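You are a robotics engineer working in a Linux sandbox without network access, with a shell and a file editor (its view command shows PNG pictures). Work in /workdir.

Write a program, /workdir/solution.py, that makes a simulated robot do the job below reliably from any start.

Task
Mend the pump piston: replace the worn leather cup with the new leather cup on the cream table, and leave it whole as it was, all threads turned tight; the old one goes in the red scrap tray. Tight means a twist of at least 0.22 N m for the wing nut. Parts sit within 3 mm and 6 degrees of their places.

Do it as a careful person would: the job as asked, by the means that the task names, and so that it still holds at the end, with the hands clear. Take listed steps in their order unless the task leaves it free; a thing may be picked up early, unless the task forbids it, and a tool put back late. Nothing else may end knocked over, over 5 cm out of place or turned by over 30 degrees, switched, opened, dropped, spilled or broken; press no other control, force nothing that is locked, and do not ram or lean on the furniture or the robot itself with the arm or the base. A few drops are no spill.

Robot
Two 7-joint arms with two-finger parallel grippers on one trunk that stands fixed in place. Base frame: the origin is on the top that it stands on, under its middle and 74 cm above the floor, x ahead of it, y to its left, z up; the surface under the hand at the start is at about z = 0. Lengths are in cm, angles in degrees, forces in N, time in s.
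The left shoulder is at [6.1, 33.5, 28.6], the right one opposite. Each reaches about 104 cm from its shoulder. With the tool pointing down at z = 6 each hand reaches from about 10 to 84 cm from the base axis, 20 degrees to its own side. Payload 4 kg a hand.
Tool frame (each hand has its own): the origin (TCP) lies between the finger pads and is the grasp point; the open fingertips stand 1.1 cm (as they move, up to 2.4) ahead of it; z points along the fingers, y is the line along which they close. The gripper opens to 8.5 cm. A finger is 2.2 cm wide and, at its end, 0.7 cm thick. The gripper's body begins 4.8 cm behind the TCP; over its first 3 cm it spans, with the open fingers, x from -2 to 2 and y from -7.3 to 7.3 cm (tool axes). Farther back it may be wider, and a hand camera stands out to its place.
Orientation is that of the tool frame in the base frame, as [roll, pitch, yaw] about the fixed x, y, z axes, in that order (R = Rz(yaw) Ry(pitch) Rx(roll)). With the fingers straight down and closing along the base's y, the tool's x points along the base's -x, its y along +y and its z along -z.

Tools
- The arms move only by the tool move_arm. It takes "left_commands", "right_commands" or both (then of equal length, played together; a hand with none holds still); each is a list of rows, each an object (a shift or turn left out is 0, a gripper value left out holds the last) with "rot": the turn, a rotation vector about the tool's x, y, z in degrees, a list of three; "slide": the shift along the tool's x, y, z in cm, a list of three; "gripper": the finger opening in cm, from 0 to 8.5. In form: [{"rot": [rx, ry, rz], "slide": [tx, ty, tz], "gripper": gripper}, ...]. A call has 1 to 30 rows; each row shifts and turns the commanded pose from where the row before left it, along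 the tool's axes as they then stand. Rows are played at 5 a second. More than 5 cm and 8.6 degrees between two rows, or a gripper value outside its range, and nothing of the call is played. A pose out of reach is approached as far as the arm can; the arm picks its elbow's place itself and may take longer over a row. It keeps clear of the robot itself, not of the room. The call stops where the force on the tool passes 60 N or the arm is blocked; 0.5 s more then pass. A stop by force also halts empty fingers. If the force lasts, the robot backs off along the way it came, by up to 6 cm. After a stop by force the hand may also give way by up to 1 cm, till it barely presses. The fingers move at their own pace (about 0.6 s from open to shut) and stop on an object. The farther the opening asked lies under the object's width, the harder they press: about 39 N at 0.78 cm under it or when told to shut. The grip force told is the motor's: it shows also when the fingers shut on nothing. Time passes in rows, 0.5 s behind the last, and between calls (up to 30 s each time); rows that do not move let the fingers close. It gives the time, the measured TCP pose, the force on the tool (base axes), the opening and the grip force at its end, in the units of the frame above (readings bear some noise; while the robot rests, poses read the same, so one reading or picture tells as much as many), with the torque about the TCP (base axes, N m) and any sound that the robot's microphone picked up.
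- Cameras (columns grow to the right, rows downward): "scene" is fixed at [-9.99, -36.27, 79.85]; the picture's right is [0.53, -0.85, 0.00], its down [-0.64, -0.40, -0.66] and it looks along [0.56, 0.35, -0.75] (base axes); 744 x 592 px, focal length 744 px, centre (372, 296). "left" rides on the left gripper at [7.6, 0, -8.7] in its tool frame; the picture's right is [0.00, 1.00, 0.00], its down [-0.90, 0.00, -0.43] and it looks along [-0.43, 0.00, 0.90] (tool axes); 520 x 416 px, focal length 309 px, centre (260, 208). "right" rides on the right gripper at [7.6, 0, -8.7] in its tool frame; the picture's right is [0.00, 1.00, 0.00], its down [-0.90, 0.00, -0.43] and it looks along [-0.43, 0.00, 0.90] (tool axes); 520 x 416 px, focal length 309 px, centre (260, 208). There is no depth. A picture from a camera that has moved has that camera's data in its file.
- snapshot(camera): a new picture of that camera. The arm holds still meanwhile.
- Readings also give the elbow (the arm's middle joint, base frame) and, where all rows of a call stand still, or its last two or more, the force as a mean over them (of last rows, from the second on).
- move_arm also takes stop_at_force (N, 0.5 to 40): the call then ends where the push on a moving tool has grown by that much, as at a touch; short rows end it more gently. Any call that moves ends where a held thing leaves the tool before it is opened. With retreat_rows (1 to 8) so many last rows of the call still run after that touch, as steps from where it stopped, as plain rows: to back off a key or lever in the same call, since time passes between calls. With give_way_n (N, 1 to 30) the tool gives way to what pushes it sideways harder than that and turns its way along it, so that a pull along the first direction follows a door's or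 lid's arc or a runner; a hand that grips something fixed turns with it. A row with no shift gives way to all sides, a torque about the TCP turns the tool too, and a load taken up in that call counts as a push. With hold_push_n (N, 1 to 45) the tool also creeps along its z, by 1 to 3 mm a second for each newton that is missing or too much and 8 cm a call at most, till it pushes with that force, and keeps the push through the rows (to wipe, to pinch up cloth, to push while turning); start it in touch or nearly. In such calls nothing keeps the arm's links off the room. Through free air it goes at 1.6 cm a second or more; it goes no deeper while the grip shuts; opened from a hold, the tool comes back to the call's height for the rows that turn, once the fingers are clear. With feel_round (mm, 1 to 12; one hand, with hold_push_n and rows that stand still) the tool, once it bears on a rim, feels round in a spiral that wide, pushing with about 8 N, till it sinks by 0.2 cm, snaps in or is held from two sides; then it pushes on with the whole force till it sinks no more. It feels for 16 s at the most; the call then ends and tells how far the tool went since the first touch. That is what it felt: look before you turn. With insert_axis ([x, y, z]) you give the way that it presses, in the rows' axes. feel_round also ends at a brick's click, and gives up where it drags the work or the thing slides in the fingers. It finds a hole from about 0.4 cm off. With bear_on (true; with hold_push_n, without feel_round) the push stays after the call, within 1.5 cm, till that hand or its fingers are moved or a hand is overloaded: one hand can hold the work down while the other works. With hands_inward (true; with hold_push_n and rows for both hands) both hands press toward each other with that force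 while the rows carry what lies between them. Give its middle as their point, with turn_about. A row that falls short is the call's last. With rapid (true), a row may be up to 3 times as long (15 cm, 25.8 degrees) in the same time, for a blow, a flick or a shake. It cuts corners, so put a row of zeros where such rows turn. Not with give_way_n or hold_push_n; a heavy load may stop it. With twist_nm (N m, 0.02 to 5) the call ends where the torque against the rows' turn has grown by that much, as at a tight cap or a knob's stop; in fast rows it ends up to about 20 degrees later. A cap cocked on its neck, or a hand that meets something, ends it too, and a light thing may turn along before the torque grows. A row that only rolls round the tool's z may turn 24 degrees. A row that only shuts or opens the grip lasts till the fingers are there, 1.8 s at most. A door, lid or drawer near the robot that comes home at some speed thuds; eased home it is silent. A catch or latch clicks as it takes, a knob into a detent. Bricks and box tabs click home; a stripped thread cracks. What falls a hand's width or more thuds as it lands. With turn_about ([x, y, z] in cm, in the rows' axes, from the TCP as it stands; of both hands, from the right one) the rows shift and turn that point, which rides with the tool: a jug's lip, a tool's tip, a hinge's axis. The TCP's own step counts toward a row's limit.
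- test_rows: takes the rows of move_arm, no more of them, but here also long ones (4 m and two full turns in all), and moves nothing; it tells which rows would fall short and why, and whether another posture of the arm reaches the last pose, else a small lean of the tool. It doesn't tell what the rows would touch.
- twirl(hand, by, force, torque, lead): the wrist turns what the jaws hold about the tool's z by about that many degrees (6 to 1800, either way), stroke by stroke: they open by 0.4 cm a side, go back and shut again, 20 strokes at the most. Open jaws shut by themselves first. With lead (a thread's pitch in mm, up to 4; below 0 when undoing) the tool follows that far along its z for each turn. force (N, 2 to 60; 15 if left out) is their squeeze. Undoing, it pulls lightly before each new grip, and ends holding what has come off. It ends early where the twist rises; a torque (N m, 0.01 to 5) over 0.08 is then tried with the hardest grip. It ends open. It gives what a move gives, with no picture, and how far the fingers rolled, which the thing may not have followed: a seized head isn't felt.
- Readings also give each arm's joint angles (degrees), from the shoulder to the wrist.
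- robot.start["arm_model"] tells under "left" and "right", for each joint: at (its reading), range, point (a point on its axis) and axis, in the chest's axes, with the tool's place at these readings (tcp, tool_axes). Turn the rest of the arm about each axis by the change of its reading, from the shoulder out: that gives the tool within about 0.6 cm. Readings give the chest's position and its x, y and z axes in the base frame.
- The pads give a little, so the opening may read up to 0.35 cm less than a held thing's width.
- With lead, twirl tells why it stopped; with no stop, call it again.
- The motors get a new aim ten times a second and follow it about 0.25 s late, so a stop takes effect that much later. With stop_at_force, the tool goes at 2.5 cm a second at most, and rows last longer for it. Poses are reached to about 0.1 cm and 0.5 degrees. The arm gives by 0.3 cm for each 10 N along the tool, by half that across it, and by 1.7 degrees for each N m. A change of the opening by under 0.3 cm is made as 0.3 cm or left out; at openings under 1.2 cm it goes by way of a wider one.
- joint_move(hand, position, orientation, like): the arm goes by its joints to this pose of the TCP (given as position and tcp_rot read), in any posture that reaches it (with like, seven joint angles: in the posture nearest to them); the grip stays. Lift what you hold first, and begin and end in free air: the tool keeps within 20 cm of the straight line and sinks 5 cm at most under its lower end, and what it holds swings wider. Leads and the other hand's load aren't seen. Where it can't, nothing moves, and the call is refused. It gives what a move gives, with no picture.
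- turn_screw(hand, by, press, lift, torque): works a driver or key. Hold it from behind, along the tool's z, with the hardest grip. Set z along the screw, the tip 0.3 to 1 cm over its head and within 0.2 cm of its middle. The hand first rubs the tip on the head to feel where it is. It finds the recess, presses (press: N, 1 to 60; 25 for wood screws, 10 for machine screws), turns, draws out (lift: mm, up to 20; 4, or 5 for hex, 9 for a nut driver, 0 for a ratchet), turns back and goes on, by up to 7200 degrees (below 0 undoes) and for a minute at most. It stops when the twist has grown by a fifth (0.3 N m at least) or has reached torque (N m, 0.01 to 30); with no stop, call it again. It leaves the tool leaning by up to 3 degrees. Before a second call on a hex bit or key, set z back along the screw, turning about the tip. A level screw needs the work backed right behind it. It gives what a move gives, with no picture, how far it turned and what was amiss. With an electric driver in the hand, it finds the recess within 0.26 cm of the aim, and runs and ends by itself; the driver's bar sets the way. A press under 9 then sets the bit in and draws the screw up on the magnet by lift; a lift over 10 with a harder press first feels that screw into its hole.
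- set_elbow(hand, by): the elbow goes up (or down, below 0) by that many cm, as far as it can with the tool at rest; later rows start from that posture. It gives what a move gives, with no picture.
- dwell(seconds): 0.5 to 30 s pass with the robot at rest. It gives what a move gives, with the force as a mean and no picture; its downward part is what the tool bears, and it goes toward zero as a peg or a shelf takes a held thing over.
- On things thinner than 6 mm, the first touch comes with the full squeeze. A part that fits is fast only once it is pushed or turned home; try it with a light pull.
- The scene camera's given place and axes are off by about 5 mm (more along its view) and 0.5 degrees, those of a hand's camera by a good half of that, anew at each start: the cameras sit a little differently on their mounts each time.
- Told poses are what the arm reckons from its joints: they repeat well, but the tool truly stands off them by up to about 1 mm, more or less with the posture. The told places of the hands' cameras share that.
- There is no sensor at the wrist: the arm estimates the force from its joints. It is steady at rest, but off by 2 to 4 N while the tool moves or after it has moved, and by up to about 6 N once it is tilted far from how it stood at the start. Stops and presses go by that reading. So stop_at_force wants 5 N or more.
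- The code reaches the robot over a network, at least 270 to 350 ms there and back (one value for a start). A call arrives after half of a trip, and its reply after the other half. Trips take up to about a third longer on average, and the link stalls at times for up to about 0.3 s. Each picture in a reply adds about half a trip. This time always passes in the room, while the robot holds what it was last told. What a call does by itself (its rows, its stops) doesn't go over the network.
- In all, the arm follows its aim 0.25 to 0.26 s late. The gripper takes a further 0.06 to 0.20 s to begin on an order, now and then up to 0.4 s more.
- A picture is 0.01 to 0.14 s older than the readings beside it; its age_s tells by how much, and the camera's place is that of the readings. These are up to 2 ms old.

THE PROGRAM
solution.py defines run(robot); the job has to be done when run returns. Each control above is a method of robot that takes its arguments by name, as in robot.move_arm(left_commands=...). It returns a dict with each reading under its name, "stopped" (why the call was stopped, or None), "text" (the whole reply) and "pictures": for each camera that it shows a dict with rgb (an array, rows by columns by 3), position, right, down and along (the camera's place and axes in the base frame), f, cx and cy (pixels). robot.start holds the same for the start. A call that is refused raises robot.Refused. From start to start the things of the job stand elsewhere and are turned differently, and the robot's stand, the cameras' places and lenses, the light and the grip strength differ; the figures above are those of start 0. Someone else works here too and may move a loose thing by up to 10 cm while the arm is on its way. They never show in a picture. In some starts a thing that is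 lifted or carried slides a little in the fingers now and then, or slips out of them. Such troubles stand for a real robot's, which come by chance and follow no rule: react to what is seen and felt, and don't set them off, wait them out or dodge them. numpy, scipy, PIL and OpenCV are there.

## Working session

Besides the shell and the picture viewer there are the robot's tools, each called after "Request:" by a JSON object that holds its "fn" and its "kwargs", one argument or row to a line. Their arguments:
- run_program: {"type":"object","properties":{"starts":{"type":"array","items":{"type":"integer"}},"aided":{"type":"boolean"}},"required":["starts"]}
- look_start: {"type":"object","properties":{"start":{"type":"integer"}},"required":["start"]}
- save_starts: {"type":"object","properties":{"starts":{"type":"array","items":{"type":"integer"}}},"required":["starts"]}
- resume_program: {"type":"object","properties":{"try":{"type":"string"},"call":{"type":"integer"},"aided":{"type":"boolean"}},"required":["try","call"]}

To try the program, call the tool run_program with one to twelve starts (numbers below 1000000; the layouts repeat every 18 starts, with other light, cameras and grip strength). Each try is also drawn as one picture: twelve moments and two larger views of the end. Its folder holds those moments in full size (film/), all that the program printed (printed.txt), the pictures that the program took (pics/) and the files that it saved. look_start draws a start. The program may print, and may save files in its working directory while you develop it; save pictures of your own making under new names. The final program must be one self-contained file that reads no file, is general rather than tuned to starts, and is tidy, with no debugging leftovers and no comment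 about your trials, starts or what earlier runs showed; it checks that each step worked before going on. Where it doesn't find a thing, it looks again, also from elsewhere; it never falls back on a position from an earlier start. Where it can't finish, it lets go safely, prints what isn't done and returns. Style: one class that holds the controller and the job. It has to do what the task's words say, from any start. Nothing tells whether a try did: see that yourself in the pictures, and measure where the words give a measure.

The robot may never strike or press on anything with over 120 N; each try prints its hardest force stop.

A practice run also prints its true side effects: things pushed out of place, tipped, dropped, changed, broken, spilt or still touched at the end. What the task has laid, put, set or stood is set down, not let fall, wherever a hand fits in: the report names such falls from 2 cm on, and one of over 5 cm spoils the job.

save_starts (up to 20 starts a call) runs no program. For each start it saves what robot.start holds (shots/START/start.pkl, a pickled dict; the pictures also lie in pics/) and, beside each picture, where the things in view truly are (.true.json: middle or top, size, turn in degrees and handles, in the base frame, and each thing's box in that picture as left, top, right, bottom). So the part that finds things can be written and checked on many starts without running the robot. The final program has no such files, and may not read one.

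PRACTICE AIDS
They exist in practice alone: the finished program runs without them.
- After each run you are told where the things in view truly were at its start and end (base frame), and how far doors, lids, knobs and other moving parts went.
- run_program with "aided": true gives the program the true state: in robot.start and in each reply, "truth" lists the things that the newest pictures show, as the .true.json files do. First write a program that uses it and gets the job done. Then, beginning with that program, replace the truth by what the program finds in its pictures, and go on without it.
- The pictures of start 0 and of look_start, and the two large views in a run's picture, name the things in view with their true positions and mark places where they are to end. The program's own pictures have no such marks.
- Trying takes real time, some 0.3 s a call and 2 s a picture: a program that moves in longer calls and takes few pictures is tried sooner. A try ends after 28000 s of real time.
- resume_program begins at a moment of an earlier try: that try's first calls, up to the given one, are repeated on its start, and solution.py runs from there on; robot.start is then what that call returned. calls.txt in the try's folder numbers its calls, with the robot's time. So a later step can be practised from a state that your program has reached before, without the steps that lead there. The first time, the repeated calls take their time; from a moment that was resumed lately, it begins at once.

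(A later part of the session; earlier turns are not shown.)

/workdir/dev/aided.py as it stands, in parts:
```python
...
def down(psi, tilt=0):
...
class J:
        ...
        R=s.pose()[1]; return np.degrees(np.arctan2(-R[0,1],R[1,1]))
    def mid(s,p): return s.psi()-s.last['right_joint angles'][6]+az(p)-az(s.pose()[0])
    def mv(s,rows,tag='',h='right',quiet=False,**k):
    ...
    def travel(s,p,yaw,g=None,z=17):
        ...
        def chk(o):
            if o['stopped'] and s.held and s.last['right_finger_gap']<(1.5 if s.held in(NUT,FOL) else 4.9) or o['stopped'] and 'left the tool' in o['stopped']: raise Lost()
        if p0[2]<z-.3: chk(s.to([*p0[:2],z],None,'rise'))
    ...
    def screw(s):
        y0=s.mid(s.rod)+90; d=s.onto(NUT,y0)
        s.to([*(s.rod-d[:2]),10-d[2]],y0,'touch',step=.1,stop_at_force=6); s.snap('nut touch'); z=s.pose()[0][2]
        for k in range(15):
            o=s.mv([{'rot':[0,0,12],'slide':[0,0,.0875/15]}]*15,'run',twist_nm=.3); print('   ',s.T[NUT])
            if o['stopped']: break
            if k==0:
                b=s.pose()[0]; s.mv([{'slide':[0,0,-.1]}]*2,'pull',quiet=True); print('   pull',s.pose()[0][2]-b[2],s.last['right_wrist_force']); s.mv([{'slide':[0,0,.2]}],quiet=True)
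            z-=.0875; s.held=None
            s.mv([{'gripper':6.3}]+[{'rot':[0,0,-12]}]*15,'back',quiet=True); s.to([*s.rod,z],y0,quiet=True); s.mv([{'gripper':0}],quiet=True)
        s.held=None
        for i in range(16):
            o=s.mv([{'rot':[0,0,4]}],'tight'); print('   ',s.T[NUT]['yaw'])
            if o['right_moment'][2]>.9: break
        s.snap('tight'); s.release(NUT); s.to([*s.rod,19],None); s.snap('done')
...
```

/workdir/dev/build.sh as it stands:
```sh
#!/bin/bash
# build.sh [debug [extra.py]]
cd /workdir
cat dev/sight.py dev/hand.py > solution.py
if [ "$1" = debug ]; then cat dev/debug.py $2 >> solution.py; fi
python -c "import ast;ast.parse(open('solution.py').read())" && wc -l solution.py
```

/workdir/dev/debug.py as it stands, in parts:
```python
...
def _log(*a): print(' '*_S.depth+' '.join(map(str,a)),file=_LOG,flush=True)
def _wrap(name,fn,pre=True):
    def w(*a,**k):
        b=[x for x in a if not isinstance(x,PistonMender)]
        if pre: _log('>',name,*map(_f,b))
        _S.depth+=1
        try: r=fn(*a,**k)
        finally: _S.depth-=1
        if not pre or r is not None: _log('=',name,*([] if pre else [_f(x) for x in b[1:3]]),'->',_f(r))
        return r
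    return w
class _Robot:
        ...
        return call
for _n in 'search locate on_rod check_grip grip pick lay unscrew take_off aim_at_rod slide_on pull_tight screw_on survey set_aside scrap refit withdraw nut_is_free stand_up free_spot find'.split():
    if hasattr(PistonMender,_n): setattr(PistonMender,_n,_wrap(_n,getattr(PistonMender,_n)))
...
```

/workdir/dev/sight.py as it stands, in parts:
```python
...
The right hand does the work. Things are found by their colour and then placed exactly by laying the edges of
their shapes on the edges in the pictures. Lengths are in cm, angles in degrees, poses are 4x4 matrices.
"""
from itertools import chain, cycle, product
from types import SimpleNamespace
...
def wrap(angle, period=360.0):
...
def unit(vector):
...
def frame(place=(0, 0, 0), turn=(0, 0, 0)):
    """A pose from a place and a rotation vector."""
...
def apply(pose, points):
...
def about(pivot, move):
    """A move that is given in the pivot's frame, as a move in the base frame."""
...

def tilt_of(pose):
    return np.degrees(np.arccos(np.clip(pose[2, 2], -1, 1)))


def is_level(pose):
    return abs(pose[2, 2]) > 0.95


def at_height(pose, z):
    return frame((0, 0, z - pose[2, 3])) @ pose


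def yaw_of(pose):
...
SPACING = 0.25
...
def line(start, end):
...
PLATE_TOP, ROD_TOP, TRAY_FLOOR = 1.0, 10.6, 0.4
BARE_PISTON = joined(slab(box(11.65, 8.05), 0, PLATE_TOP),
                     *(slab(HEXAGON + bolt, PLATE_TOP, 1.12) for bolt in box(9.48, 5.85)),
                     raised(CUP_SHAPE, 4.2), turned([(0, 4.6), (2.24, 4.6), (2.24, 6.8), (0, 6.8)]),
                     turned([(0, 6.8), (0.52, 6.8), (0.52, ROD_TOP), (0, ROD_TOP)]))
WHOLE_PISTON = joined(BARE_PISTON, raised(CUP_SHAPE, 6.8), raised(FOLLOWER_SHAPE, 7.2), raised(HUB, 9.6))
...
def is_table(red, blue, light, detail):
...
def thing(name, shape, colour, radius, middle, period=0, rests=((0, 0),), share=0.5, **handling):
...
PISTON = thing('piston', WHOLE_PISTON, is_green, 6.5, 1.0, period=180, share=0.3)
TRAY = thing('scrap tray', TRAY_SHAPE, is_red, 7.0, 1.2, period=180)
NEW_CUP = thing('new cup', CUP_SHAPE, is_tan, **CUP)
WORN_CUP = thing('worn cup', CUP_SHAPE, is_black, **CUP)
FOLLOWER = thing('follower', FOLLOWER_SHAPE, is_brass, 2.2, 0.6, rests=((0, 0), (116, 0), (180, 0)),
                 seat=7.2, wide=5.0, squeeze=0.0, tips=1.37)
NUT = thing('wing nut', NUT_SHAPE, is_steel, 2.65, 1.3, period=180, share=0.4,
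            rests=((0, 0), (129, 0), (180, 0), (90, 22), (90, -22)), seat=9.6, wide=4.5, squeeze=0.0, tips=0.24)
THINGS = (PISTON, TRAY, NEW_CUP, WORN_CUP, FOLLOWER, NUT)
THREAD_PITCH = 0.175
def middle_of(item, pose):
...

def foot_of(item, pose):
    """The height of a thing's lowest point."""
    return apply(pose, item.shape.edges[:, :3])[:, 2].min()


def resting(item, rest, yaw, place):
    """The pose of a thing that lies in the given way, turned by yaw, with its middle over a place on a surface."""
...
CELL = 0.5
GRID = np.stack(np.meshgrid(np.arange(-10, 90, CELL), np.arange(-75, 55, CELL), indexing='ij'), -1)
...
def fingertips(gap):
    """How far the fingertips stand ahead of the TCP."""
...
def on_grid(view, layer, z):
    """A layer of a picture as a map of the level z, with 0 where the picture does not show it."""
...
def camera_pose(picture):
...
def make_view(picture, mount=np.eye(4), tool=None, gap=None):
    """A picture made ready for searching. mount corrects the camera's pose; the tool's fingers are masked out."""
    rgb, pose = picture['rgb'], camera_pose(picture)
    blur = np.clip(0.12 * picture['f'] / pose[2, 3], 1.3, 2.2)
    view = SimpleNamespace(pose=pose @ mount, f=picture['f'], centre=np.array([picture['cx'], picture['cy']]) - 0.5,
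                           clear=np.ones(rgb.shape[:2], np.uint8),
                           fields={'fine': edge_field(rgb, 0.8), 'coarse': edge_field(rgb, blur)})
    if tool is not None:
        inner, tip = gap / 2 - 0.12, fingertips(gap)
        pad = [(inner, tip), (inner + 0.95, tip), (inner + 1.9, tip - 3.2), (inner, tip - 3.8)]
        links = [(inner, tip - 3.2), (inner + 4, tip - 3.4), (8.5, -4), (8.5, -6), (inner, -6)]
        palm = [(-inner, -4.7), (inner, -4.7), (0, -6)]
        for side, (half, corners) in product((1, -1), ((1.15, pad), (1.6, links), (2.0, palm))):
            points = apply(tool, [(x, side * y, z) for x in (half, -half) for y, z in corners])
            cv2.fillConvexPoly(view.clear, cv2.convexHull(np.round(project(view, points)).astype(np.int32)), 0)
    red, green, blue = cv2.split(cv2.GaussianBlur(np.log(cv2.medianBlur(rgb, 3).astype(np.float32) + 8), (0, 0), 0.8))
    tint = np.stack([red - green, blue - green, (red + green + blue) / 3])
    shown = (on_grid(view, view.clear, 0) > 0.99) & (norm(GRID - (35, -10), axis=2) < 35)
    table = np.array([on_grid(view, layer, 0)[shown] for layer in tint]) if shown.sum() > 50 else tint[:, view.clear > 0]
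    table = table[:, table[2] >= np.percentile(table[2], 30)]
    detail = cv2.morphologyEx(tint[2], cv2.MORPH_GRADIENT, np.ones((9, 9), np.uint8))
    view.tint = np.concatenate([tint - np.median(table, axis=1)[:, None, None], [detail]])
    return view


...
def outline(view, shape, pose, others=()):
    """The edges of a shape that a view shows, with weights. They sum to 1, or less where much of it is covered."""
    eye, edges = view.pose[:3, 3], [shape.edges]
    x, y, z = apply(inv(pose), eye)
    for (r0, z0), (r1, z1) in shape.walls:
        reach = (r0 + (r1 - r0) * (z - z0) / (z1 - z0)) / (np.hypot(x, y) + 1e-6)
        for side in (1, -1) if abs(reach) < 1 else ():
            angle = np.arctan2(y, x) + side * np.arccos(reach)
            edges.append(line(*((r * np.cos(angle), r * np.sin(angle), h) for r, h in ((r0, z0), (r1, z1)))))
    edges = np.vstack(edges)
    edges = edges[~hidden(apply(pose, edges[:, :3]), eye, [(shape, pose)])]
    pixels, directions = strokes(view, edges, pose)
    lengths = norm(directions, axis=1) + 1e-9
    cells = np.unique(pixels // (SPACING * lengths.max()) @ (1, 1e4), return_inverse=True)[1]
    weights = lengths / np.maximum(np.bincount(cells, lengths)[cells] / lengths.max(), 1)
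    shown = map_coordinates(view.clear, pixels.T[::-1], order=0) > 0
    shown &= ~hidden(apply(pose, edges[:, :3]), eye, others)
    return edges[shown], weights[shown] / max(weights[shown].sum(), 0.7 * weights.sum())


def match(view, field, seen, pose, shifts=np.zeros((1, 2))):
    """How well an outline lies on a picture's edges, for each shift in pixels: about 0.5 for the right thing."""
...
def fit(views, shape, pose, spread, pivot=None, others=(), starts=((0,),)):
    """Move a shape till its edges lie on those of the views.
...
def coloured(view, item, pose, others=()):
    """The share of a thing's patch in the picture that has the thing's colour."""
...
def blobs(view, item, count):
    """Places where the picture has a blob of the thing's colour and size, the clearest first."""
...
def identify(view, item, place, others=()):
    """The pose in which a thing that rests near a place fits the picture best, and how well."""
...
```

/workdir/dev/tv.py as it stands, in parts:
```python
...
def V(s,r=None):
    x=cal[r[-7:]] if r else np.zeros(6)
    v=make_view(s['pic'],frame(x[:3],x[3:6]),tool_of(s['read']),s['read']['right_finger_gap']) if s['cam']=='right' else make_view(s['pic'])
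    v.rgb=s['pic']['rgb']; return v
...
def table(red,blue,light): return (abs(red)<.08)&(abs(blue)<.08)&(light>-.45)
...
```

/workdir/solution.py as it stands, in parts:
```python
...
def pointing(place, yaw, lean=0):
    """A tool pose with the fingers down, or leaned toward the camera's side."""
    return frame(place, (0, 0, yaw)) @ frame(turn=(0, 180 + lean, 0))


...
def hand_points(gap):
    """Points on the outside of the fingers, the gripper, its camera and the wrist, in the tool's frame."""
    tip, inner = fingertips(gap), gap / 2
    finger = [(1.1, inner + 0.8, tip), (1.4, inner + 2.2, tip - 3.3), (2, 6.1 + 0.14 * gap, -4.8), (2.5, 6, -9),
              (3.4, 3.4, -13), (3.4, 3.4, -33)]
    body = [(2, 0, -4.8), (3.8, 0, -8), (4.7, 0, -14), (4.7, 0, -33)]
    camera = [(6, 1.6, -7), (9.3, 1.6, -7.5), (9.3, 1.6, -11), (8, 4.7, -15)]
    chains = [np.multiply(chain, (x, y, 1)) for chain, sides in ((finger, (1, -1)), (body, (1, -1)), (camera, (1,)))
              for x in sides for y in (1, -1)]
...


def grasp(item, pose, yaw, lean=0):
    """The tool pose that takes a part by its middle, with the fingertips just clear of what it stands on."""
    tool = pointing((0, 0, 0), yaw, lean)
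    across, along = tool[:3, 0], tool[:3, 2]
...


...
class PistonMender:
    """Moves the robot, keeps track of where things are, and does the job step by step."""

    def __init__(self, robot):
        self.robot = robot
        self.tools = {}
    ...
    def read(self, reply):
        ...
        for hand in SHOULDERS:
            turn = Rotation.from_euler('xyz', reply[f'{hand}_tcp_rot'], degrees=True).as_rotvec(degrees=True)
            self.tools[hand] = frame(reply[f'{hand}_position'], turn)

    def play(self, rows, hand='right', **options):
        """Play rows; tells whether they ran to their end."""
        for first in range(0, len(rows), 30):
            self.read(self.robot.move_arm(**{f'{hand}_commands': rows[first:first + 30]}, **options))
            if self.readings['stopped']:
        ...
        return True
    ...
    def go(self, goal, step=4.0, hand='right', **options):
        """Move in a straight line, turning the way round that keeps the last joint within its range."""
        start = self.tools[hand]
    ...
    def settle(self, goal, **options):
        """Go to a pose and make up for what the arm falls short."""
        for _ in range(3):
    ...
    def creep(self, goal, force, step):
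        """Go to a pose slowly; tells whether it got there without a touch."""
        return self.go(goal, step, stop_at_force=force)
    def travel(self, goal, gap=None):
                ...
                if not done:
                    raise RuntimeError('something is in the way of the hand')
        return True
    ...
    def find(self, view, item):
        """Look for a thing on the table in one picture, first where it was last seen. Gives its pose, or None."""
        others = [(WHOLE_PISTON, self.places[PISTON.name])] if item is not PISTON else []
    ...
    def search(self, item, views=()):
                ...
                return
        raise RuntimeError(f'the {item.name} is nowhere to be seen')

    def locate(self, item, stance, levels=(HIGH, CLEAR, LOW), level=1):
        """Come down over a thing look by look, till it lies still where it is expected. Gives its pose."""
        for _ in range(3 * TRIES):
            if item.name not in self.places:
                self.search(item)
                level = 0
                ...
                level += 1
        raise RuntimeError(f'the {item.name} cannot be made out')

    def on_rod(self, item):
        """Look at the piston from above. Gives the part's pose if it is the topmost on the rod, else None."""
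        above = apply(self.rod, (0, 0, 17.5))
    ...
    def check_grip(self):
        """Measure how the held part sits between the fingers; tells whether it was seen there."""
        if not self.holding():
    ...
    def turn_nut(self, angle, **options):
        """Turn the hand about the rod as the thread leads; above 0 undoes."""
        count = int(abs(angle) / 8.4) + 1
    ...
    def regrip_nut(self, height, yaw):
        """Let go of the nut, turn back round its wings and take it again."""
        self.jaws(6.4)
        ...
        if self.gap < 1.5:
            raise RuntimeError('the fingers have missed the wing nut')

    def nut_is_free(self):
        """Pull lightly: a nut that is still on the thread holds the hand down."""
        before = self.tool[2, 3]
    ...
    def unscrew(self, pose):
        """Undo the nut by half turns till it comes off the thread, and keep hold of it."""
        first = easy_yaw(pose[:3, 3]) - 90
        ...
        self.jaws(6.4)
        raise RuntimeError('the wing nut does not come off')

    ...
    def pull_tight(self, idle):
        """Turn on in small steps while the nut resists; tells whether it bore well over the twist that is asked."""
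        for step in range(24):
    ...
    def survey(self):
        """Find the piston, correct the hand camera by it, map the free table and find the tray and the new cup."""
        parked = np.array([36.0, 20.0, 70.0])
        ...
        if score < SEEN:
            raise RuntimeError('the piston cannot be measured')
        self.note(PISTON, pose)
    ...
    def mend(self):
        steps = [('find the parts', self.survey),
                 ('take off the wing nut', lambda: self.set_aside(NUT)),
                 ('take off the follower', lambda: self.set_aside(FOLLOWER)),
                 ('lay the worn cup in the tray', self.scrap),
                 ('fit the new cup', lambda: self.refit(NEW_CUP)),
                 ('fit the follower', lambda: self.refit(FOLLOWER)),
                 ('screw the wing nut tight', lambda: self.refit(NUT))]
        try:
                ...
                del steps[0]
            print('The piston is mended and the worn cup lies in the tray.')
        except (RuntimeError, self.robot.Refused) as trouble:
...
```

```bash
cd /workdir && python - <<'E'
s=open('dev/sight.py').read()
s=s.replace("""    cells = np.unique(pixels // (SPACING * lengths.max()) @ (1, 1e4), return_inverse=True)[1]
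    weights = lengths / np.maximum(np.bincount(cells, lengths)[cells] / lengths.max(), 1)
""","""    scale = np.percentile(lengths, 85)
    cells = np.unique(pixels // (SPACING * scale) @ (1, 1e4), return_inverse=True)[1]
    weights = lengths / np.maximum(np.bincount(cells, lengths)[cells], scale)  # edges that coincide count once
""")
s=s.replace("from itertools import chain, cycle, product","from contextlib import suppress\nfrom itertools import chain, product")
s=s.replace("""def at_height(pose, z):
    return frame((0, 0, z - pose[2, 3])) @ pose
""","""def lifted(pose, by):
    return frame((0, 0, by)) @ pose


def at_height(pose, z):
    return lifted(pose, z - pose[2, 3])
""")
s=s.replace("""    table = np.array([on_grid(view, layer, 0)[shown] for layer in tint]) if shown.sum() > 50 else tint[:, view.clear > 0]
""","""    table = np.array([on_grid(view, layer, 0)[shown] if shown.sum() > 50 else layer[view.clear > 0] for layer in tint])
""")
s=s.replace("""def foot_of(item, pose):""","""def shift_of(item, pose, other):
    return norm(middle_of(item, pose) - middle_of(item, other))


def foot_of(item, pose):""")
s=s.replace("""def is_level(pose):
    return abs(pose[2, 2]) > 0.95
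""","""def is_upright(pose):
    return pose[2, 2] > 0.95


def is_level(pose):
    return abs(pose[2, 2]) > 0.95
""")
s=s.replace("""def tilt_of(pose):""","""def turn_of(pose):
    return Rotation.from_matrix(pose[:3, :3]).as_rotvec(degrees=True)


def tilt_of(pose):""")
open('dev/sight.py','w').write(s)
E
cat > dev/hand.py <<'E'


# The hand

SHOULDER = np.array([6.1, -33.5, 28.6])
WRIST = (0, 0, -31)
HIGH, CLEAR = 31.0, 16.5  # heights of the TCP: over all that stands on the table, and over the piston
HOVER = 3.5  # so far over its grasp the fingers pass over a part
OFF_ROD = ROD_TOP + 1.7
FAR_LEAN, BACK_LEAN, FORTH_LEAN = 15, -40, 70
ROUND_WINGS = 6.4  # the opening at which the fingers pass round the nut's wings
SEEN, SURE = 0.35, 0.45
TRIES = 8


def require(condition, trouble):
    if not condition:
        raise RuntimeError(trouble)


def tool_pose(readings, hand):
    turn = Rotation.from_euler('xyz', readings[f'{hand}_tcp_rot'], degrees=True)
    return frame(readings[f'{hand}_position'], turn.as_rotvec(degrees=True))


def pointing(place, yaw, lean=0):
    """A tool pose with the fingers down, or leaned toward the camera's side."""
    return frame(place, (0, 0, yaw)) @ frame(turn=(0, 180 + lean, 0))


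def easy_yaw(pose):
    """The yaw at which the last joint stands near its middle at this place; the camera is then on the far side."""
    x, y, _ = pose[:3, 3] - SHOULDER
    return np.degrees(np.arctan2(y, x)) - 180


def above(pose, height, twist=0, lean=0):
    return pointing((*pose[:2, 3], height), easy_yaw(pose) + twist, lean)


def overlooking(pose):
    """A tool pose that shows a thing from high above."""
    way = (pose[:3, 3] - SHOULDER) * (1, 1, 0)
    return frame(-unit(way) * np.clip(norm(way) - 60, 0, 15)) @ above(pose, HIGH, lean=FAR_LEAN)


def glide(start, goal, step, turn=0):
    """Poses on the straight way from start to goal; turn is the part of the turning that goes about the vertical."""
    way, lean = goal[:3, 3] - start[:3, 3], turn_of(inv(start) @ frame(turn=(0, 0, -turn)) @ goal)
    count = int(max(norm(way) / step, (abs(turn) + norm(lean)) / 8.4)) + 1
    return [about(frame(start[:3, 3]), frame(way * part, (0, 0, turn * part))) @ start @ frame(turn=lean * part)
            for part in np.linspace(0, 1, count + 1)]


def rows_along(poses, gap=None):
    moves = [inv(a) @ b for a, b in zip(poses, poses[1:])]
    rows = [{'slide': move[:3, 3].tolist(), 'rot': turn_of(move).tolist()} for move in moves] + [{}]
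    if gap is not None:
        rows[0]['gripper'] = gap
    return rows


def hand_points(gap):
    """Points on the outside of the fingers, the gripper, its camera and the wrist, in the tool's frame."""
    tip, inner = fingertips(gap), gap / 2
    finger = [(1.1, inner + 0.8, tip), (1.4, inner + 2.2, tip - 3.3), (2, 6.1 + 0.14 * gap, -4.8), (2.5, 6, -9),
              (3.4, 3.4, -13), (3.4, 3.4, -36)]
    body = [(2, 0, -4.8), (3.8, 0, -8), (4.7, 0, -14), (4.7, 0, -36)]
    camera = [(6, 1.6, -7), (9.3, 1.6, -7.5), (9.3, 1.6, -11), (8, 4.7, -15)]
    ridges = [np.multiply(ridge, (x, y, 1)) for ridge, sides in ((finger, (1, -1)), (body, (1, -1)), (camera, (1,)))
              for x in sides for y in (1, -1)]
    return np.vstack([line(a, b)[::3, :3] for ridge in ridges for a, b in zip(ridge, ridge[1:])])


def grasp(item, pose, yaw, lean=0):
    """The tool pose that takes a part by its middle, with the fingertips just clear of what it stands on."""
    tool = pointing((0, 0, 0), yaw, lean)
    across, along = tool[:3, 0], tool[:3, 2]
    point = middle_of(item, pose) + 0.8 * across * across[2]
    tips = foot_of(item, pose) + (item.tips if is_upright(pose) else 0.2) + 1.1 * abs(across[2])
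    return frame(point + along * ((tips - point[2]) / along[2] - fingertips(item.squeeze + 0.4))) @ tool


def grasp_yaws(item, pose):
    """The yaws at which the jaws close squarely on a part. On its side, the first has the camera over its top."""
    if not is_level(pose):
        return np.degrees(np.arctan2(pose[1, 2], pose[0, 2])) + np.array([180, 0])
    if item.period:
        return yaw_of(pose) + np.array([0, 180]) + (0 if is_upright(pose) else 90)
    return np.arange(0, 360, 15)


def opening(item, pose):
    return item.wide if is_upright(pose) else 2 * item.radius + 2


def grasps(item, pose, lean=0):
    """The ways to take a part, each as a list of one tool pose."""
    return [[grasp(item, pose, yaw, lean)] for yaw in grasp_yaws(item, pose)]


def swings(item, pose):
    """The ways to right a fallen part, each as the tool's poses where it is taken and where it is let go."""
    ways = []
    for tool, in grasps(item, pose, BACK_LEAN)[:None if is_level(pose) else 1]:
        pivot = frame(middle_of(item, pose) - tool[:3, 3]) @ tool
        swing = about(pivot, frame(turn=(0, min(tilt_of(pose) - 10, FORTH_LEAN - BACK_LEAN), 0)))
        ways.append([tool, lifted(swing @ tool, 0.3 + foot_of(item, pose) - foot_of(item, swing @ pose))])
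    return ways


class PistonMender:
    """Moves the robot, keeps track of where things are, and does the job step by step.

    Each step checks its own work and raises RuntimeError at a setback; it is then begun again with a fresh look.
    """

    def __init__(self, robot):
        self.robot = robot
        self.readings = robot.start
        self.tool = tool_pose(robot.start, 'right')
        self.camera = inv(self.tool) @ camera_pose(robot.start['pictures']['right'])
        self.mount = np.eye(4)
        self.places = {}
        self.table_votes = np.zeros(GRID.shape[:2])
        self.held = None
        self.in_hand = None
        self.lay_as = None
        self.bumps = 0

    @property
    def gap(self):
        return self.readings['right_finger_gap']

    @property
    def twist(self):
        return self.readings['right_moment'][2]

    @property
    def rod(self):
        return frame(self.places[PISTON.name][:3, 3])

    # Moving

    def play(self, rows, hand='right', **options):
        """Play rows; tells whether they ran to their end."""
        for first in range(0, len(rows), 30):
            self.readings = self.robot.move_arm(**{f'{hand}_commands': rows[first:first + 30]}, **options)
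            self.tool = tool_pose(self.readings, 'right')
            if self.readings['stopped']:
                return False
        return True

    def jaws(self, gap):
        self.play([{'gripper': gap}])

    def go(self, goal, step=4.0, gap=None, **options):
        """Move in a straight line, turning the way round that keeps the last joint within its range."""
        joint = self.readings['right_joint angles'][6]
        yaw = easy_yaw(self.tool) + joint + wrap(yaw_of(self.tool) - easy_yaw(self.tool) - joint)
        turn = easy_yaw(goal) + wrap(yaw_of(goal) - easy_yaw(goal)) - yaw
        return self.play(rows_along(glide(self.tool, goal, step, turn), gap), **options)

    def creep(self, goal, force, step=0.5):
        """Go to a pose slowly; tells whether it got there without a touch."""
        return self.go(goal, step, stop_at_force=force)

    def is_at(self, goal, within_cm):
        return norm(self.tool[:3, 3] - goal[:3, 3]) < within_cm

    def settle(self, goal, within_cm=0.1):
        """Go to a pose and make up for what the arm falls short."""
        for _ in range(3):
            if not self.creep(goal, 12) or self.is_at(goal, within_cm):
                break
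        require(self.is_at(goal, 0.5), 'the hand cannot get to its place')

    def travel(self, goal, gap=None):
        """Go to a pose through the air: rise, cross over and sink, unless it is close by."""
        close = norm(goal[:2, 3] - self.tool[:2, 3]) < 2.5 and norm(turn_of(inv(goal) @ self.tool)) < 22
        height = max(self.tool[2, 3], goal[2, 3], CLEAR)
        rise, cross = at_height(self.tool, height), at_height(goal, height)
        legs = [rise] * (not close and height > self.tool[2, 3] + 0.5)
        legs += [cross] * (not close and height > goal[2, 3] + 0.5) + [goal]
        for leg in legs:
            if not self.go(leg, gap=None if leg is rise else gap):
                self.play([{}] * 3)
                self.require_hold()
                self.bumps += 1
                raise RuntimeError('something is in the way of the hand')

    def rater(self, gap, besides=None):
        """A function that rates a list of tool poses by the room round the hand and by the strain on the arm."""
        points, clutter, things = hand_points(gap), self.clutter_distances(), self.known_things(besides)

        def rate(tool):
            hand = apply(tool, points)
            room = min(things.query(hand, distance_upper_bound=4)[0].min(), 3,
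                       map_coordinates(clutter, ((hand[hand[:, 2] < 24, :2] - GRID[0, 0]) / CELL).T, order=1).min() + 1)
            twist = abs(wrap(yaw_of(tool) - easy_yaw(tool)))
            stretch = abs(norm(apply(tool, WRIST) - SHOULDER) - 52)
            return (room - twist / 100 - max(0, twist - 140) / 5 - max(0, stretch - 12) / 2
                    - abs(wrap(yaw_of(tool) - yaw_of(self.tool))) / 400)
        return lambda tools: min(map(rate, tools))

    # Seeing

    def look(self):
        picture = self.robot.snapshot(camera='right')['pictures']['right']
        self.tool = camera_pose(picture) @ inv(self.camera)
        view = make_view(picture, self.mount, self.tool, self.gap)
        if self.tool[2, 3] > HIGH - 3:
            self.table_votes += on_grid(view, np.where(is_table(*view.tint), 1.0, -0.8), 0)
        return view

    def vote(self, place, radius, votes):
        self.table_votes[norm(GRID - place[:2], axis=2) < radius] = votes

    def note(self, item, pose):
        """Remember where a thing is; what the pictures show round it is then no unknown clutter."""
        self.places[item.name] = pose
        self.vote(middle_of(item, pose), 1.3 * item.radius + 1.5, 20)

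    def clutter_distances(self):
        """A map of how far it is to anything unknown that stands on the table, or to the table's edge."""
        return CELL * distance_transform_edt(gaussian_filter(1.0 * (self.table_votes > 0), 1.5) > 0.5)

    def known_things(self, besides=None):
        return cKDTree(np.vstack([apply(self.places[item.name], item.shape.edges[:, :3]) for item in THINGS
                                  if item.name in self.places and item is not besides]))

    def floor_at(self, place):
        for item, size, height in ((TRAY, (6.7, 5.2), TRAY_FLOOR), (PISTON, (5.8, 4.0), PLATE_TOP)):
            if item.name in self.places and all(abs(apply(inv(self.places[item.name]), (*place[:2], 0))[:2]) < size):
                return height
        return 0.0

    def free_spots(self):
        """Places on the open table, the best first: near the piston and in easy reach."""
        spots = np.dstack([GRID, np.zeros(GRID.shape[:2])])[::4, ::4].reshape(-1, 3)
        room = np.minimum(self.clutter_distances()[::4, ::4].ravel(), self.known_things().query(spots)[0])
        worth = (np.minimum(room, 9) - abs(norm(spots - self.rod[:3, 3], axis=1) - 15) / 5
                 - abs(norm(spots[:, :2] - SHOULDER[:2], axis=1) - 44) / 12)
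        return spots[np.argsort(-worth)]

    def find(self, view, item):
        """Look for a thing on the table in one picture, first where it was last seen. Gives its pose, or None."""
        others = [(WHOLE_PISTON, self.places[PISTON.name])] if item is not PISTON else []
        if self.held:
            others.append((self.held.shape, self.tool @ self.in_hand))
        last = [middle_of(item, self.places[item.name])[:2]] if item.name in self.places else []
        found, best = None, SEEN
        for place in [*last, *blobs(view, item, 5)]:
            if (self.table_votes[norm(GRID - place, axis=2) < item.radius + 5] < 0).mean() > 0.65:
                continue
            floor = 0.0 if item is PISTON or item is TRAY else self.floor_at(place)
            pose, score = identify(view, item, (*place, floor), others)
            if score > best and coloured(view, item, pose, others) > item.share:
                found, best = pose, score
            if best > SURE:
                break
        return found

    def other_views(self):
        """Pictures of the whole table, one by one: the scene camera's, then the hand's from many sides."""
        yield make_view(self.robot.snapshot(camera='scene')['pictures']['scene'])
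        centre = self.rod if PISTON.name in self.places else frame((38, -8, 0))
        for x, y in ((0, 0), (16, 0), (0, -18), (-10, 0), (0, 16)):
            for twist in (120, 0, -120):
                self.travel(above(frame((x, y, 0)) @ centre, HIGH, twist))
                yield self.look()

    def search(self, item, views=()):
        """Find a thing in the pictures at hand, or else look for it everywhere."""
        self.places.pop(item.name, None)
        for view in chain(views, self.other_views()):
            pose = self.find(view, item)
            if pose is not None:
                self.places[item.name] = pose
                return
        raise RuntimeError(f'the {item.name} is nowhere to be seen')

    def locate(self, item, closer=lambda pose: []):
        """Come down over a thing look by look, till it lies still where it is expected. Gives its pose.

        closer gives the tool poses to look from, after the one high above the thing.
        """
        level = 1
        for _ in range(3 * TRIES):
            if item.name not in self.places:
                self.search(item)
                level = 0
            expected = self.places[item.name]
            stances = [overlooking(expected), *closer(expected)]
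            level = min(level, len(stances) - 1)
            self.travel(stances[level])
            pose = self.find(self.look(), item)
            if pose is None:
                if level == 0:
                    del self.places[item.name]
                level = max(level - 1, 0)
                continue
            self.note(item, pose)
            if shift_of(item, pose, expected) < stances[level][2, 3] / 20:
                level += 1
            if level == len(stances):
                return pose
        raise RuntimeError(f'the {item.name} cannot be made out')

    def on_rod(self, item):
        """Look at the piston from above. Gives the part's pose if it is the topmost on the rod, else None."""
        others = [(BARE_PISTON, self.places[PISTON.name])]
        rises = np.arange(0, ROD_TOP - item.seat + 0.2, 0.2)
        starts = list(product(rises, range(0, 180, 6))) if item.period else rises[:, None]
        for twist in (0, 70):
            self.travel(above(self.rod, CLEAR + 1, twist), item.wide)
            view = self.look()
            pose, score, _ = fit([view], item.shape, at_height(self.rod, item.seat), (0, 0, 3, 0, 0, 2 * item.period),
                                 others=others, starts=starts)
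            if score > SEEN - 0.05 and coloured(view, item, pose, others) > item.share:
                return pose
        return None

    def measure_grip(self):
        """Measure how the held part sits between the fingers; tells whether it was seen there."""
        self.require_hold()
        item, view = self.held, self.look()
        squash = np.diag([1, self.gap / (2 * item.radius) if item.squeeze else 1, 1, 1])
        starts = product(np.arange(-0.9, 1, 0.15), (0,), np.arange(-0.6, 0.7, 0.3), range(-15, 16, 5),
                         *([range(-40, 41, 10)] if item.period else []))
        pose, score, _ = fit([view], item.shape, self.tool @ squash @ self.in_hand,
                             (0.2, 0.1, 0.1, 0, 1.5, 15 if item.period else 0),
                             self.tool @ frame(middle_of(item, self.in_hand)), starts=list(starts))
        if score > SEEN - 0.05:
            self.in_hand = inv(self.tool @ squash) @ pose
        return score > SEEN - 0.05

    # Handling loose parts

    def held_foot(self):
        return foot_of(self.held, self.tool @ self.in_hand)

    def is_empty(self):
        return self.held is None or self.gap < self.held.squeeze + 0.2

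    def require_hold(self):
        if self.held and self.is_empty():
            raise RuntimeError(f'the {self.held.name} is not between the fingers')

    def grip(self, item, pose):
        self.jaws(item.squeeze)
        self.held, self.lay_as, self.in_hand = item, pose, inv(self.tool) @ pose
        self.in_hand[1, 3] -= middle_of(item, self.in_hand)[1]
        self.places.pop(item.name, None)
        self.require_hold()

    def forget_hold(self):
        if self.held:
            self.places[self.held.name] = self.tool @ self.in_hand
        self.held = None

    def release(self):
        self.forget_hold()
        self.jaws(min(8.5, self.gap + 1.6))

    def pick(self, item, ways):
        """Take a part from the table in the best of the ways for its pose. Gives that way."""
        def best(pose):
            return max(ways(item, pose), key=self.rater(opening(item, pose), item))

        def closer(pose):
            upright = grasp(item, pose, yaw_of(best(pose)[0]))
            return [at_height(upright, CLEAR), lifted(upright, HOVER if is_level(pose) else 2 * item.radius)]

        self.jaws(item.wide)
        pose = self.locate(item, closer)
        way = best(pose)
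        if not is_upright(pose) or norm(turn_of(inv(way[0]) @ self.tool)) > 5:
            self.travel(lifted(way[0], 2 * item.radius), opening(item, pose))
        self.creep(way[0], 8)
        require(self.is_at(way[0], 0.5), f'the fingers cannot get round the {item.name}')
        seen = self.find(self.look(), item)
        require(seen is None or shift_of(item, seen, pose) < 0.6, f'the {item.name} has moved')
        self.grip(item, pose)
        self.go(lifted(self.tool, 2), 1.0)
        return way

    def set_down(self, tool):
        """Lower the held part till it touches, let go and look at it."""
        item = self.held
        self.creep(lifted(tool, 0.7), 10)
        self.creep(lifted(tool, -0.6), 6, 0.15)
        self.require_hold()
        if not self.is_at(tool, 1.0):
            self.vote(tool[:3, 3], 4, -20)
            raise RuntimeError(f'something is in the way under the {item.name}')
        self.release()
        self.go(at_height(self.tool, 11))
        seen = self.find(self.look(), item)
        if seen is not None:
            self.note(item, seen)

    def lay_as_planned(self, pose):
        self.travel(lifted(pose, 4) @ inv(self.in_hand))
        self.measure_grip()
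        self.set_down(at_height(pose, pose[2, 3]) @ inv(self.in_hand))

    def lay(self, place):
        """Set the held part down at a place, lying as it did before."""
        rate = self.rater(self.gap + 1.6)
        poses = [resting(self.held, self.lay_as, yaw, place) for yaw in range(0, 360, 15)]
        self.lay_as_planned(max(poses, key=lambda pose: rate([pose @ inv(self.in_hand)])))

    def stand_up(self):
        """Right the held part: lay it where there is room, take it with the hand leaned back and swing it over."""
        item, rate = self.held, self.rater(8.5)
        poses = [resting(item, self.lay_as, yaw, spot) for spot in self.free_spots()[:120:3] for yaw in range(0, 360, 20)]
        self.lay_as_planned(max(poses, key=lambda pose: min(rate([pose @ inv(self.in_hand)]) + 1,
                                                            rate(swings(item, pose)[0]))))
        taken, let_go = self.pick(item, swings)
        self.go(lifted(taken, 5))
        self.go(lifted(let_go, 5))
        self.set_down(let_go)

    # Working on the rod

    def turn_nut(self, angle, **options):
        """Turn the hand about the rod as the thread leads; above 0 undoes."""
        parts = np.linspace(0, angle, int(abs(angle) / 8.4) + 2)
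        return self.play(rows_along([about(self.rod, frame((0, 0, THREAD_PITCH * part / 360), (0, 0, part))) @ self.tool
                                     for part in parts]), **options)

    def nut_grasp(self, height, yaw):
        return grasp(NUT, at_height(self.rod, height), yaw)

    def regrip_nut(self, height, yaw):
        """Let go of the nut, turn back round its wings and take it again."""
        self.jaws(ROUND_WINGS)
        self.settle(self.nut_grasp(height, yaw), 0.15)
        self.jaws(NUT.squeeze)
        require(self.gap > 1.5, 'the fingers have missed the wing nut')

    def nut_is_free(self):
        """Pull lightly: a nut that is still on the thread holds the hand down."""
        before = self.tool[2, 3]
        self.play([{'slide': [0, 0, -0.1]}] * 3)
        free = self.tool[2, 3] - before > 0.09
        if not free:
            self.play([{'slide': [0, 0, 0.3]}])
        return free

    def unscrew(self, pose):
        """Undo the nut by half turns till it comes off the thread, and keep hold of it."""
        first = easy_yaw(pose) - 90
        yaw, height = first + wrap(yaw_of(pose) - first, 180), pose[2, 3]
        self.travel(lifted(self.nut_grasp(height, yaw), 3), ROUND_WINGS)
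        self.creep(self.nut_grasp(height, yaw), 10)
        for _ in range(24):
            self.regrip_nut(height, yaw)
            stroke = min(180, first + 200 - yaw)
            self.turn_nut(stroke)
            height = min(height + THREAD_PITCH * stroke / 360, ROD_TOP)
            if self.nut_is_free():
                self.grip(NUT, self.tool @ inv(self.nut_grasp(0, 0)) @ self.rod)
                return
            yaw += stroke - 180
        raise RuntimeError('the wing nut does not come off')

    def take_off(self, item, pose, lean):
        """Take a part off the rod."""
        if item is NUT:
            self.unscrew(pose)
        else:
            pose = at_height(pose, item.seat) if pose[2, 3] < item.seat + 0.3 else pose
            tool = grasp(item, pose, easy_yaw(pose), lean)
            self.travel(at_height(tool, 15))
            self.settle(tool)
            self.grip(item, pose)
        self.lay_as = np.eye(4)
        self.creep(lifted(self.tool, OFF_ROD - self.held_foot()), 15)
        self.require_hold()
        require(self.held_foot() > ROD_TOP + 1, f'the {item.name} sticks on the rod')

    def aim_at_rod(self, twist):
        """Hold the part upright just over the rod. Gives its pose there."""
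        yaw = easy_yaw(self.rod) + twist + yaw_of(self.tool @ self.in_hand) - yaw_of(self.tool)
        self.travel(at_height(self.rod, OFF_ROD) @ frame(turn=(0, 0, yaw)) @ inv(self.in_hand))
        require(self.measure_grip(), f'the {self.held.name} cannot be made out between the fingers')
        pose = at_height(self.rod, ROD_TOP + 0.5) @ frame(turn=(0, 0, yaw_of(self.tool @ self.in_hand)))
        self.settle(pose @ inv(self.in_hand), 0.08)
        return pose

    def slide_on(self):
        """Slide the held part down the rod to its seat, feeling round where it catches."""
        item, pose = self.held, self.aim_at_rod(0)
        self.creep(at_height(pose, item.seat - 0.5) @ inv(self.in_hand), 6, 0.15)
        for _ in range(3):
            self.require_hold()
            if self.held_foot() > item.seat + 0.2:
                self.play([{}] * 5, hold_push_n=6, feel_round=5, insert_axis=(-self.tool[2, :3]).tolist())
        require(self.held_foot() < item.seat + 0.5, f'the {item.name} does not go down the rod')
        self.release()

    def pull_tight(self, idle):
        """Turn on in small steps while the nut resists; tells whether it bore well over the twist that is asked."""
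        for step in range(24):
            self.turn_nut(-3)
            loaded = self.twist
            if loaded - idle > 0.55:
                self.jaws(ROUND_WINGS)
                if loaded - self.twist > 0.4:
                    return True
                self.jaws(NUT.squeeze)
            elif step >= 5 and loaded - idle < 0.25:
                break
        return False

    def screw_on(self):
        """Start the held nut on the thread, run it down by half turns and pull it tight."""
        pose = self.aim_at_rod(90)
        self.creep(at_height(pose, ROD_TOP - 0.6) @ inv(self.in_hand), 6, 0.1)
        self.require_hold()
        wings, easy, height = yaw_of(pose) - yaw_of(self.tool), easy_yaw(pose), ROD_TOP
        self.turn_nut(-180)
        idle = [self.twist]
        require(not self.nut_is_free(), 'the wing nut has not caught the thread')
        self.require_hold()
        self.forget_hold()
        yaw = easy + 90 + wrap(yaw_of(self.tool) + wings - easy - 90, 180)
        for _ in range(20):
            height = max(height - THREAD_PITCH / 2, NUT.seat)
            self.regrip_nut(height, yaw)
            for _ in range(6):
                left = wrap(yaw_of(self.tool) - easy) + 90
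                if left < 4:
                    break
                if self.turn_nut(-left, twist_nm=0.4):
                    idle.append(self.twist)
                elif self.pull_tight(np.median(idle)):
                    return
            yaw = yaw_of(self.tool) + 180
        raise RuntimeError('the wing nut does not come tight')

    # The steps of the job

    def park_left_hand(self):
        start, parked = tool_pose(self.readings, 'left'), pointing((36, 20, 70), -25, -35)
        self.play(rows_along(glide(start, parked, 4.0), gap=2.0), 'left')
        require(self.readings['left_position'][2] > 55, 'the left hand is not out of the way')

    def survey(self):
        """Find the piston, correct the hand camera by it, map the free table and find the tray and the new cup."""
        self.mount = np.eye(4)
        self.search(PISTON, [make_view(self.robot.start['pictures']['scene'])])
        self.locate(PISTON)
        views = []
        for height, twists in ((HIGH, range(-150, 151, 60)), (ROD_TOP + 3, (90, 0, -90))):
            for twist in twists:
                self.travel(above(self.rod, height, twist), 8.5)
                views.append(self.look())
        starts = [(x, y, 0, 0, 0, 0, 0, 0, 0) for x, y in product(np.arange(-0.6, 0.7, 0.2), repeat=2)]
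        pose, score, self.mount = fit(views[1:6:3] + views[6:], WHOLE_PISTON, self.places[PISTON.name],
                                      (1, 1, 0, 0, 0, 3, 0.3, 0.3, 0.3, 0.4, 0.4, 0.4), starts=starts)
        require(score > SEEN, 'the piston cannot be measured')
        self.note(PISTON, pose)
        for item in (WORN_CUP, FOLLOWER, NUT):
            self.places[item.name] = at_height(pose, item.seat)
        for view in views:
            view.pose = view.pose @ self.mount
        for item in (TRAY, NEW_CUP):
            self.search(item, views)
            self.locate(item)

    def seek_on_rod(self, item):
        """The part's pose on the rod, or None if it is not there."""
        last = self.places.get(item.name, self.rod)
        return self.on_rod(item) if norm(last[:2, 3] - self.rod[:2, 3]) < 4 else None

    def fetch(self, item, on_rod, lean=0):
        """Take a part from the rod if it is there, else from the table."""
        if on_rod is None:
            self.pick(item, lambda item, pose: grasps(item, pose, lean))
        else:
            self.take_off(item, on_rod, lean)
        self.measure_grip()

    def set_aside(self, item):
        on_rod = self.seek_on_rod(item)
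        if on_rod is None:
            self.locate(item)
        else:
            self.fetch(item, on_rod)
            self.lay(self.free_spots()[0])

    def is_scrapped(self):
        self.locate(TRAY)
        return self.floor_at(middle_of(WORN_CUP, self.locate(WORN_CUP))) == TRAY_FLOOR

    def scrap(self):
        on_rod = self.seek_on_rod(WORN_CUP)
        if on_rod is not None or not self.is_scrapped():
            self.fetch(WORN_CUP, on_rod, FAR_LEAN)
            tray = self.locate(TRAY, lambda pose: [at_height(overlooking(pose), CLEAR)])
            self.lay(apply(tray, (0, 0, TRAY_FLOOR)))
            require(self.is_scrapped(), 'the worn cup does not lie in the tray')

    def refit(self, item):
        def is_seated(pose):
            return pose is not None and pose[2, 3] < item.seat + 0.3

        on_rod = self.seek_on_rod(item)
        if is_seated(on_rod) and item is not NUT:
            return
        self.fetch(item, on_rod)
        for _ in range(3):
            if not is_upright(self.lay_as):
                self.stand_up()
                self.fetch(item, None)
        require(is_upright(self.lay_as), f'the {item.name} does not stand up')
        if item is NUT:
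            self.screw_on()
        else:
            self.slide_on()
        require(is_seated(self.on_rod(item)), f'the {item.name} is not seen on its seat')

    def let_go(self):
        """Set down what the hand holds, on the open table if it can, open the fingers and lift them clear."""
        if not self.is_empty() and self.creep(at_height(self.tool, CLEAR), 15):
            with suppress(RuntimeError):
                self.lay(self.free_spots()[0])
        if not self.is_empty():
            self.creep(at_height(self.tool, 0), 6, 0.3)
        self.release()
        self.creep(at_height(self.tool, max(self.tool[2, 3], CLEAR)), 15)

    def attempt(self, step, *parts):
        """Do a step, again after a setback; tells whether it is done."""
        for _ in range(TRIES):
            try:
                step(*parts)
                return True
            except (RuntimeError, self.robot.Refused) as trouble:
                print(f'Setback: {trouble}.')
            self.let_go()
            if self.bumps > 1:
                break
        return False

    def mend(self):
        steps = [('park the left hand', self.park_left_hand),
                 ('find the parts', self.survey),
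                 ('take off the wing nut', self.set_aside, NUT),
                 ('take off the follower', self.set_aside, FOLLOWER),
                 ('lay the worn cup in the tray', self.scrap),
                 ('fit the new cup', self.refit, NEW_CUP),
                 ('fit the follower', self.refit, FOLLOWER),
                 ('screw the wing nut tight', self.refit, NUT),
                 ('check the tray again', self.scrap)]
        while steps and self.attempt(*steps[0][1:]):
            del steps[0]
        self.go(at_height(self.tool, HIGH))
        print(f'Not done: {", ".join(step[0] for step in steps)}.' if steps else
              'The piston is mended and the worn cup lies in the tray.')


def run(robot):
    PistonMender(robot).mend()
E
sed -i "s/'search locate on_rod check_grip grip pick lay unscrew take_off aim_at_rod slide_on pull_tight screw_on survey set_aside scrap refit withdraw nut_is_free stand_up free_spot find'/'search locate on_rod measure_grip grip pick lay set_down unscrew take_off aim_at_rod slide_on pull_tight screw_on survey set_aside scrap refit let_go nut_is_free stand_up find is_scrapped'/" dev/debug.py
python - <<'E'
s=open('/workdir/dev/debug.py').read()
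s=s.replace("        try: r=fn(*a,**k)\n","        try: r=fn(*a,**k)\n        except RuntimeError as e:\n            if not hasattr(e,'seen'): e.seen=1; _log('!!',e)\n            raise\n")
open('/workdir/dev/debug.py','w').write(s)
E
dev/build.sh debug; awk 'length>120{print FILENAME": "FNR}' dev/sight.py dev/hand.py
```

```text
1139 solution.py
dev/hand.py: 417
```

```bash
cd /workdir && python - <<'E'
s=open('dev/hand.py').read()
def rep(a,b):
    global s
    assert s.count(a)==1,a
    s=s.replace(a,b)
rep("self.set_down(at_height(pose, pose[2, 3]) @ inv(self.in_hand))","self.set_down(pose @ inv(self.in_hand))")
rep("""        if seen is not None:
            self.note(item, seen)
""","""        require(seen is not None, f'the {item.name} is not seen where it was laid')
        self.note(item, seen)
""")
rep("""        on_rod = self.seek_on_rod(WORN_CUP)
        if on_rod is not None or not self.is_scrapped():
            self.fetch(WORN_CUP, on_rod, FAR_LEAN)
            tray = self.locate(TRAY, lambda pose: [at_height(overlooking(pose), CLEAR)])
            self.lay(apply(tray, (0, 0, TRAY_FLOOR)))
            require(self.is_scrapped(), 'the worn cup does not lie in the tray')
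""","""        self.fetch(WORN_CUP, self.seek_on_rod(WORN_CUP), FAR_LEAN)
        tray = self.locate(TRAY, lambda pose: [at_height(overlooking(pose), CLEAR)])
        self.lay(apply(tray, (0, 0, TRAY_FLOOR)))
        require(self.is_scrapped(), 'the worn cup does not lie in the tray')

    def check_tray(self):
        if not self.is_scrapped():
            self.scrap()
""")
rep("('check the tray again', self.scrap)","('check the tray again', self.check_tray)")
rep("""        poses = [resting(item, self.lay_as, yaw, spot) for spot in self.free_spots()[:120:3] for yaw in range(0, 360, 20)]
""","""        poses = [resting(item, self.lay_as, yaw, spot)
                 for spot in self.free_spots()[:120:3] for yaw in range(0, 360, 20)]
""")
open('dev/hand.py','w').write(s)
E
dev/build.sh debug
cat > dev/rep.py <<'E'
"""compact report of runs: rep.py 014"""
import sys,glob,re,numpy as np
for r in sorted(glob.glob(f'/workdir/runs/{sys.argv[1]}_start*'),key=lambda r:int(r.split('start')[-1])):
    L=open(r+'/log.txt').read().split('\n'); print('==',r.split('/')[-1])
    n=0; out=[]; grips=[]; rods=[]; pulls=[]; z=None; T=None; tool=None; tight=[]; intight=False
    for i,l in enumerate(L):
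        t=l.strip()
        m=re.match(r'#(\d+) \S+ ([\d.]+) \[([^\]]*)\] y(\S+)',t)
        if m:
            n=int(m[1]); p=np.array(eval(m[3])); 
            if L[i-1].strip().startswith('> nut_is_free'): pulls.append(round(p[2]-tool[2],2))
            tool=p
            if intight: tight.append(re.search(r'Mz (\S+)',t)[1])
            if 'out of reach' in t or 'blocked' in t or '60 N' in t or 'left the tool' in t: out.append(f'#{n} '+t[t.rindex('['):][:130])
        if t.startswith('> pull_tight'): intight=True; tight.append('|idle'+t.split()[-1])
        if t.startswith('= pull_tight'): intight=False
        if t.startswith('!!'): out.append(f'#{n} {t}')
        if t.startswith(('> stand_up','Traceback')): out.append(f'#{n} {t}')
        if t.startswith('> search') and n>45: out.append(f'#{n} {t}')
        if t.startswith('= fit') and 'in tool <' in t:
            m=re.match(r'= fit \(<([^ ]*) y\S+ t(\S+)>,([\d.-]+),.*in tool <([^ ]*)',t); grips.append(m[3]+'/'+m[4].split(',')[1])
        elif t.startswith('= fit'):
            m=re.match(r'= fit \(<([^ ]*) y\S+ t(\S+)>,([\d.-]+),(<.*>)\)',t); rods.append((m[1]+' '+m[4] if not rods else m[1].split(',')[2])+'/'+m[3])
    print('  rod',*rods); print('  grip',*grips); print('  pulls',*pulls,' tight',*tight,' feel',sum('feel_round' in l for l in L))
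    for o in out: print('   ',o)
E
```

```text
1142 solution.py
```

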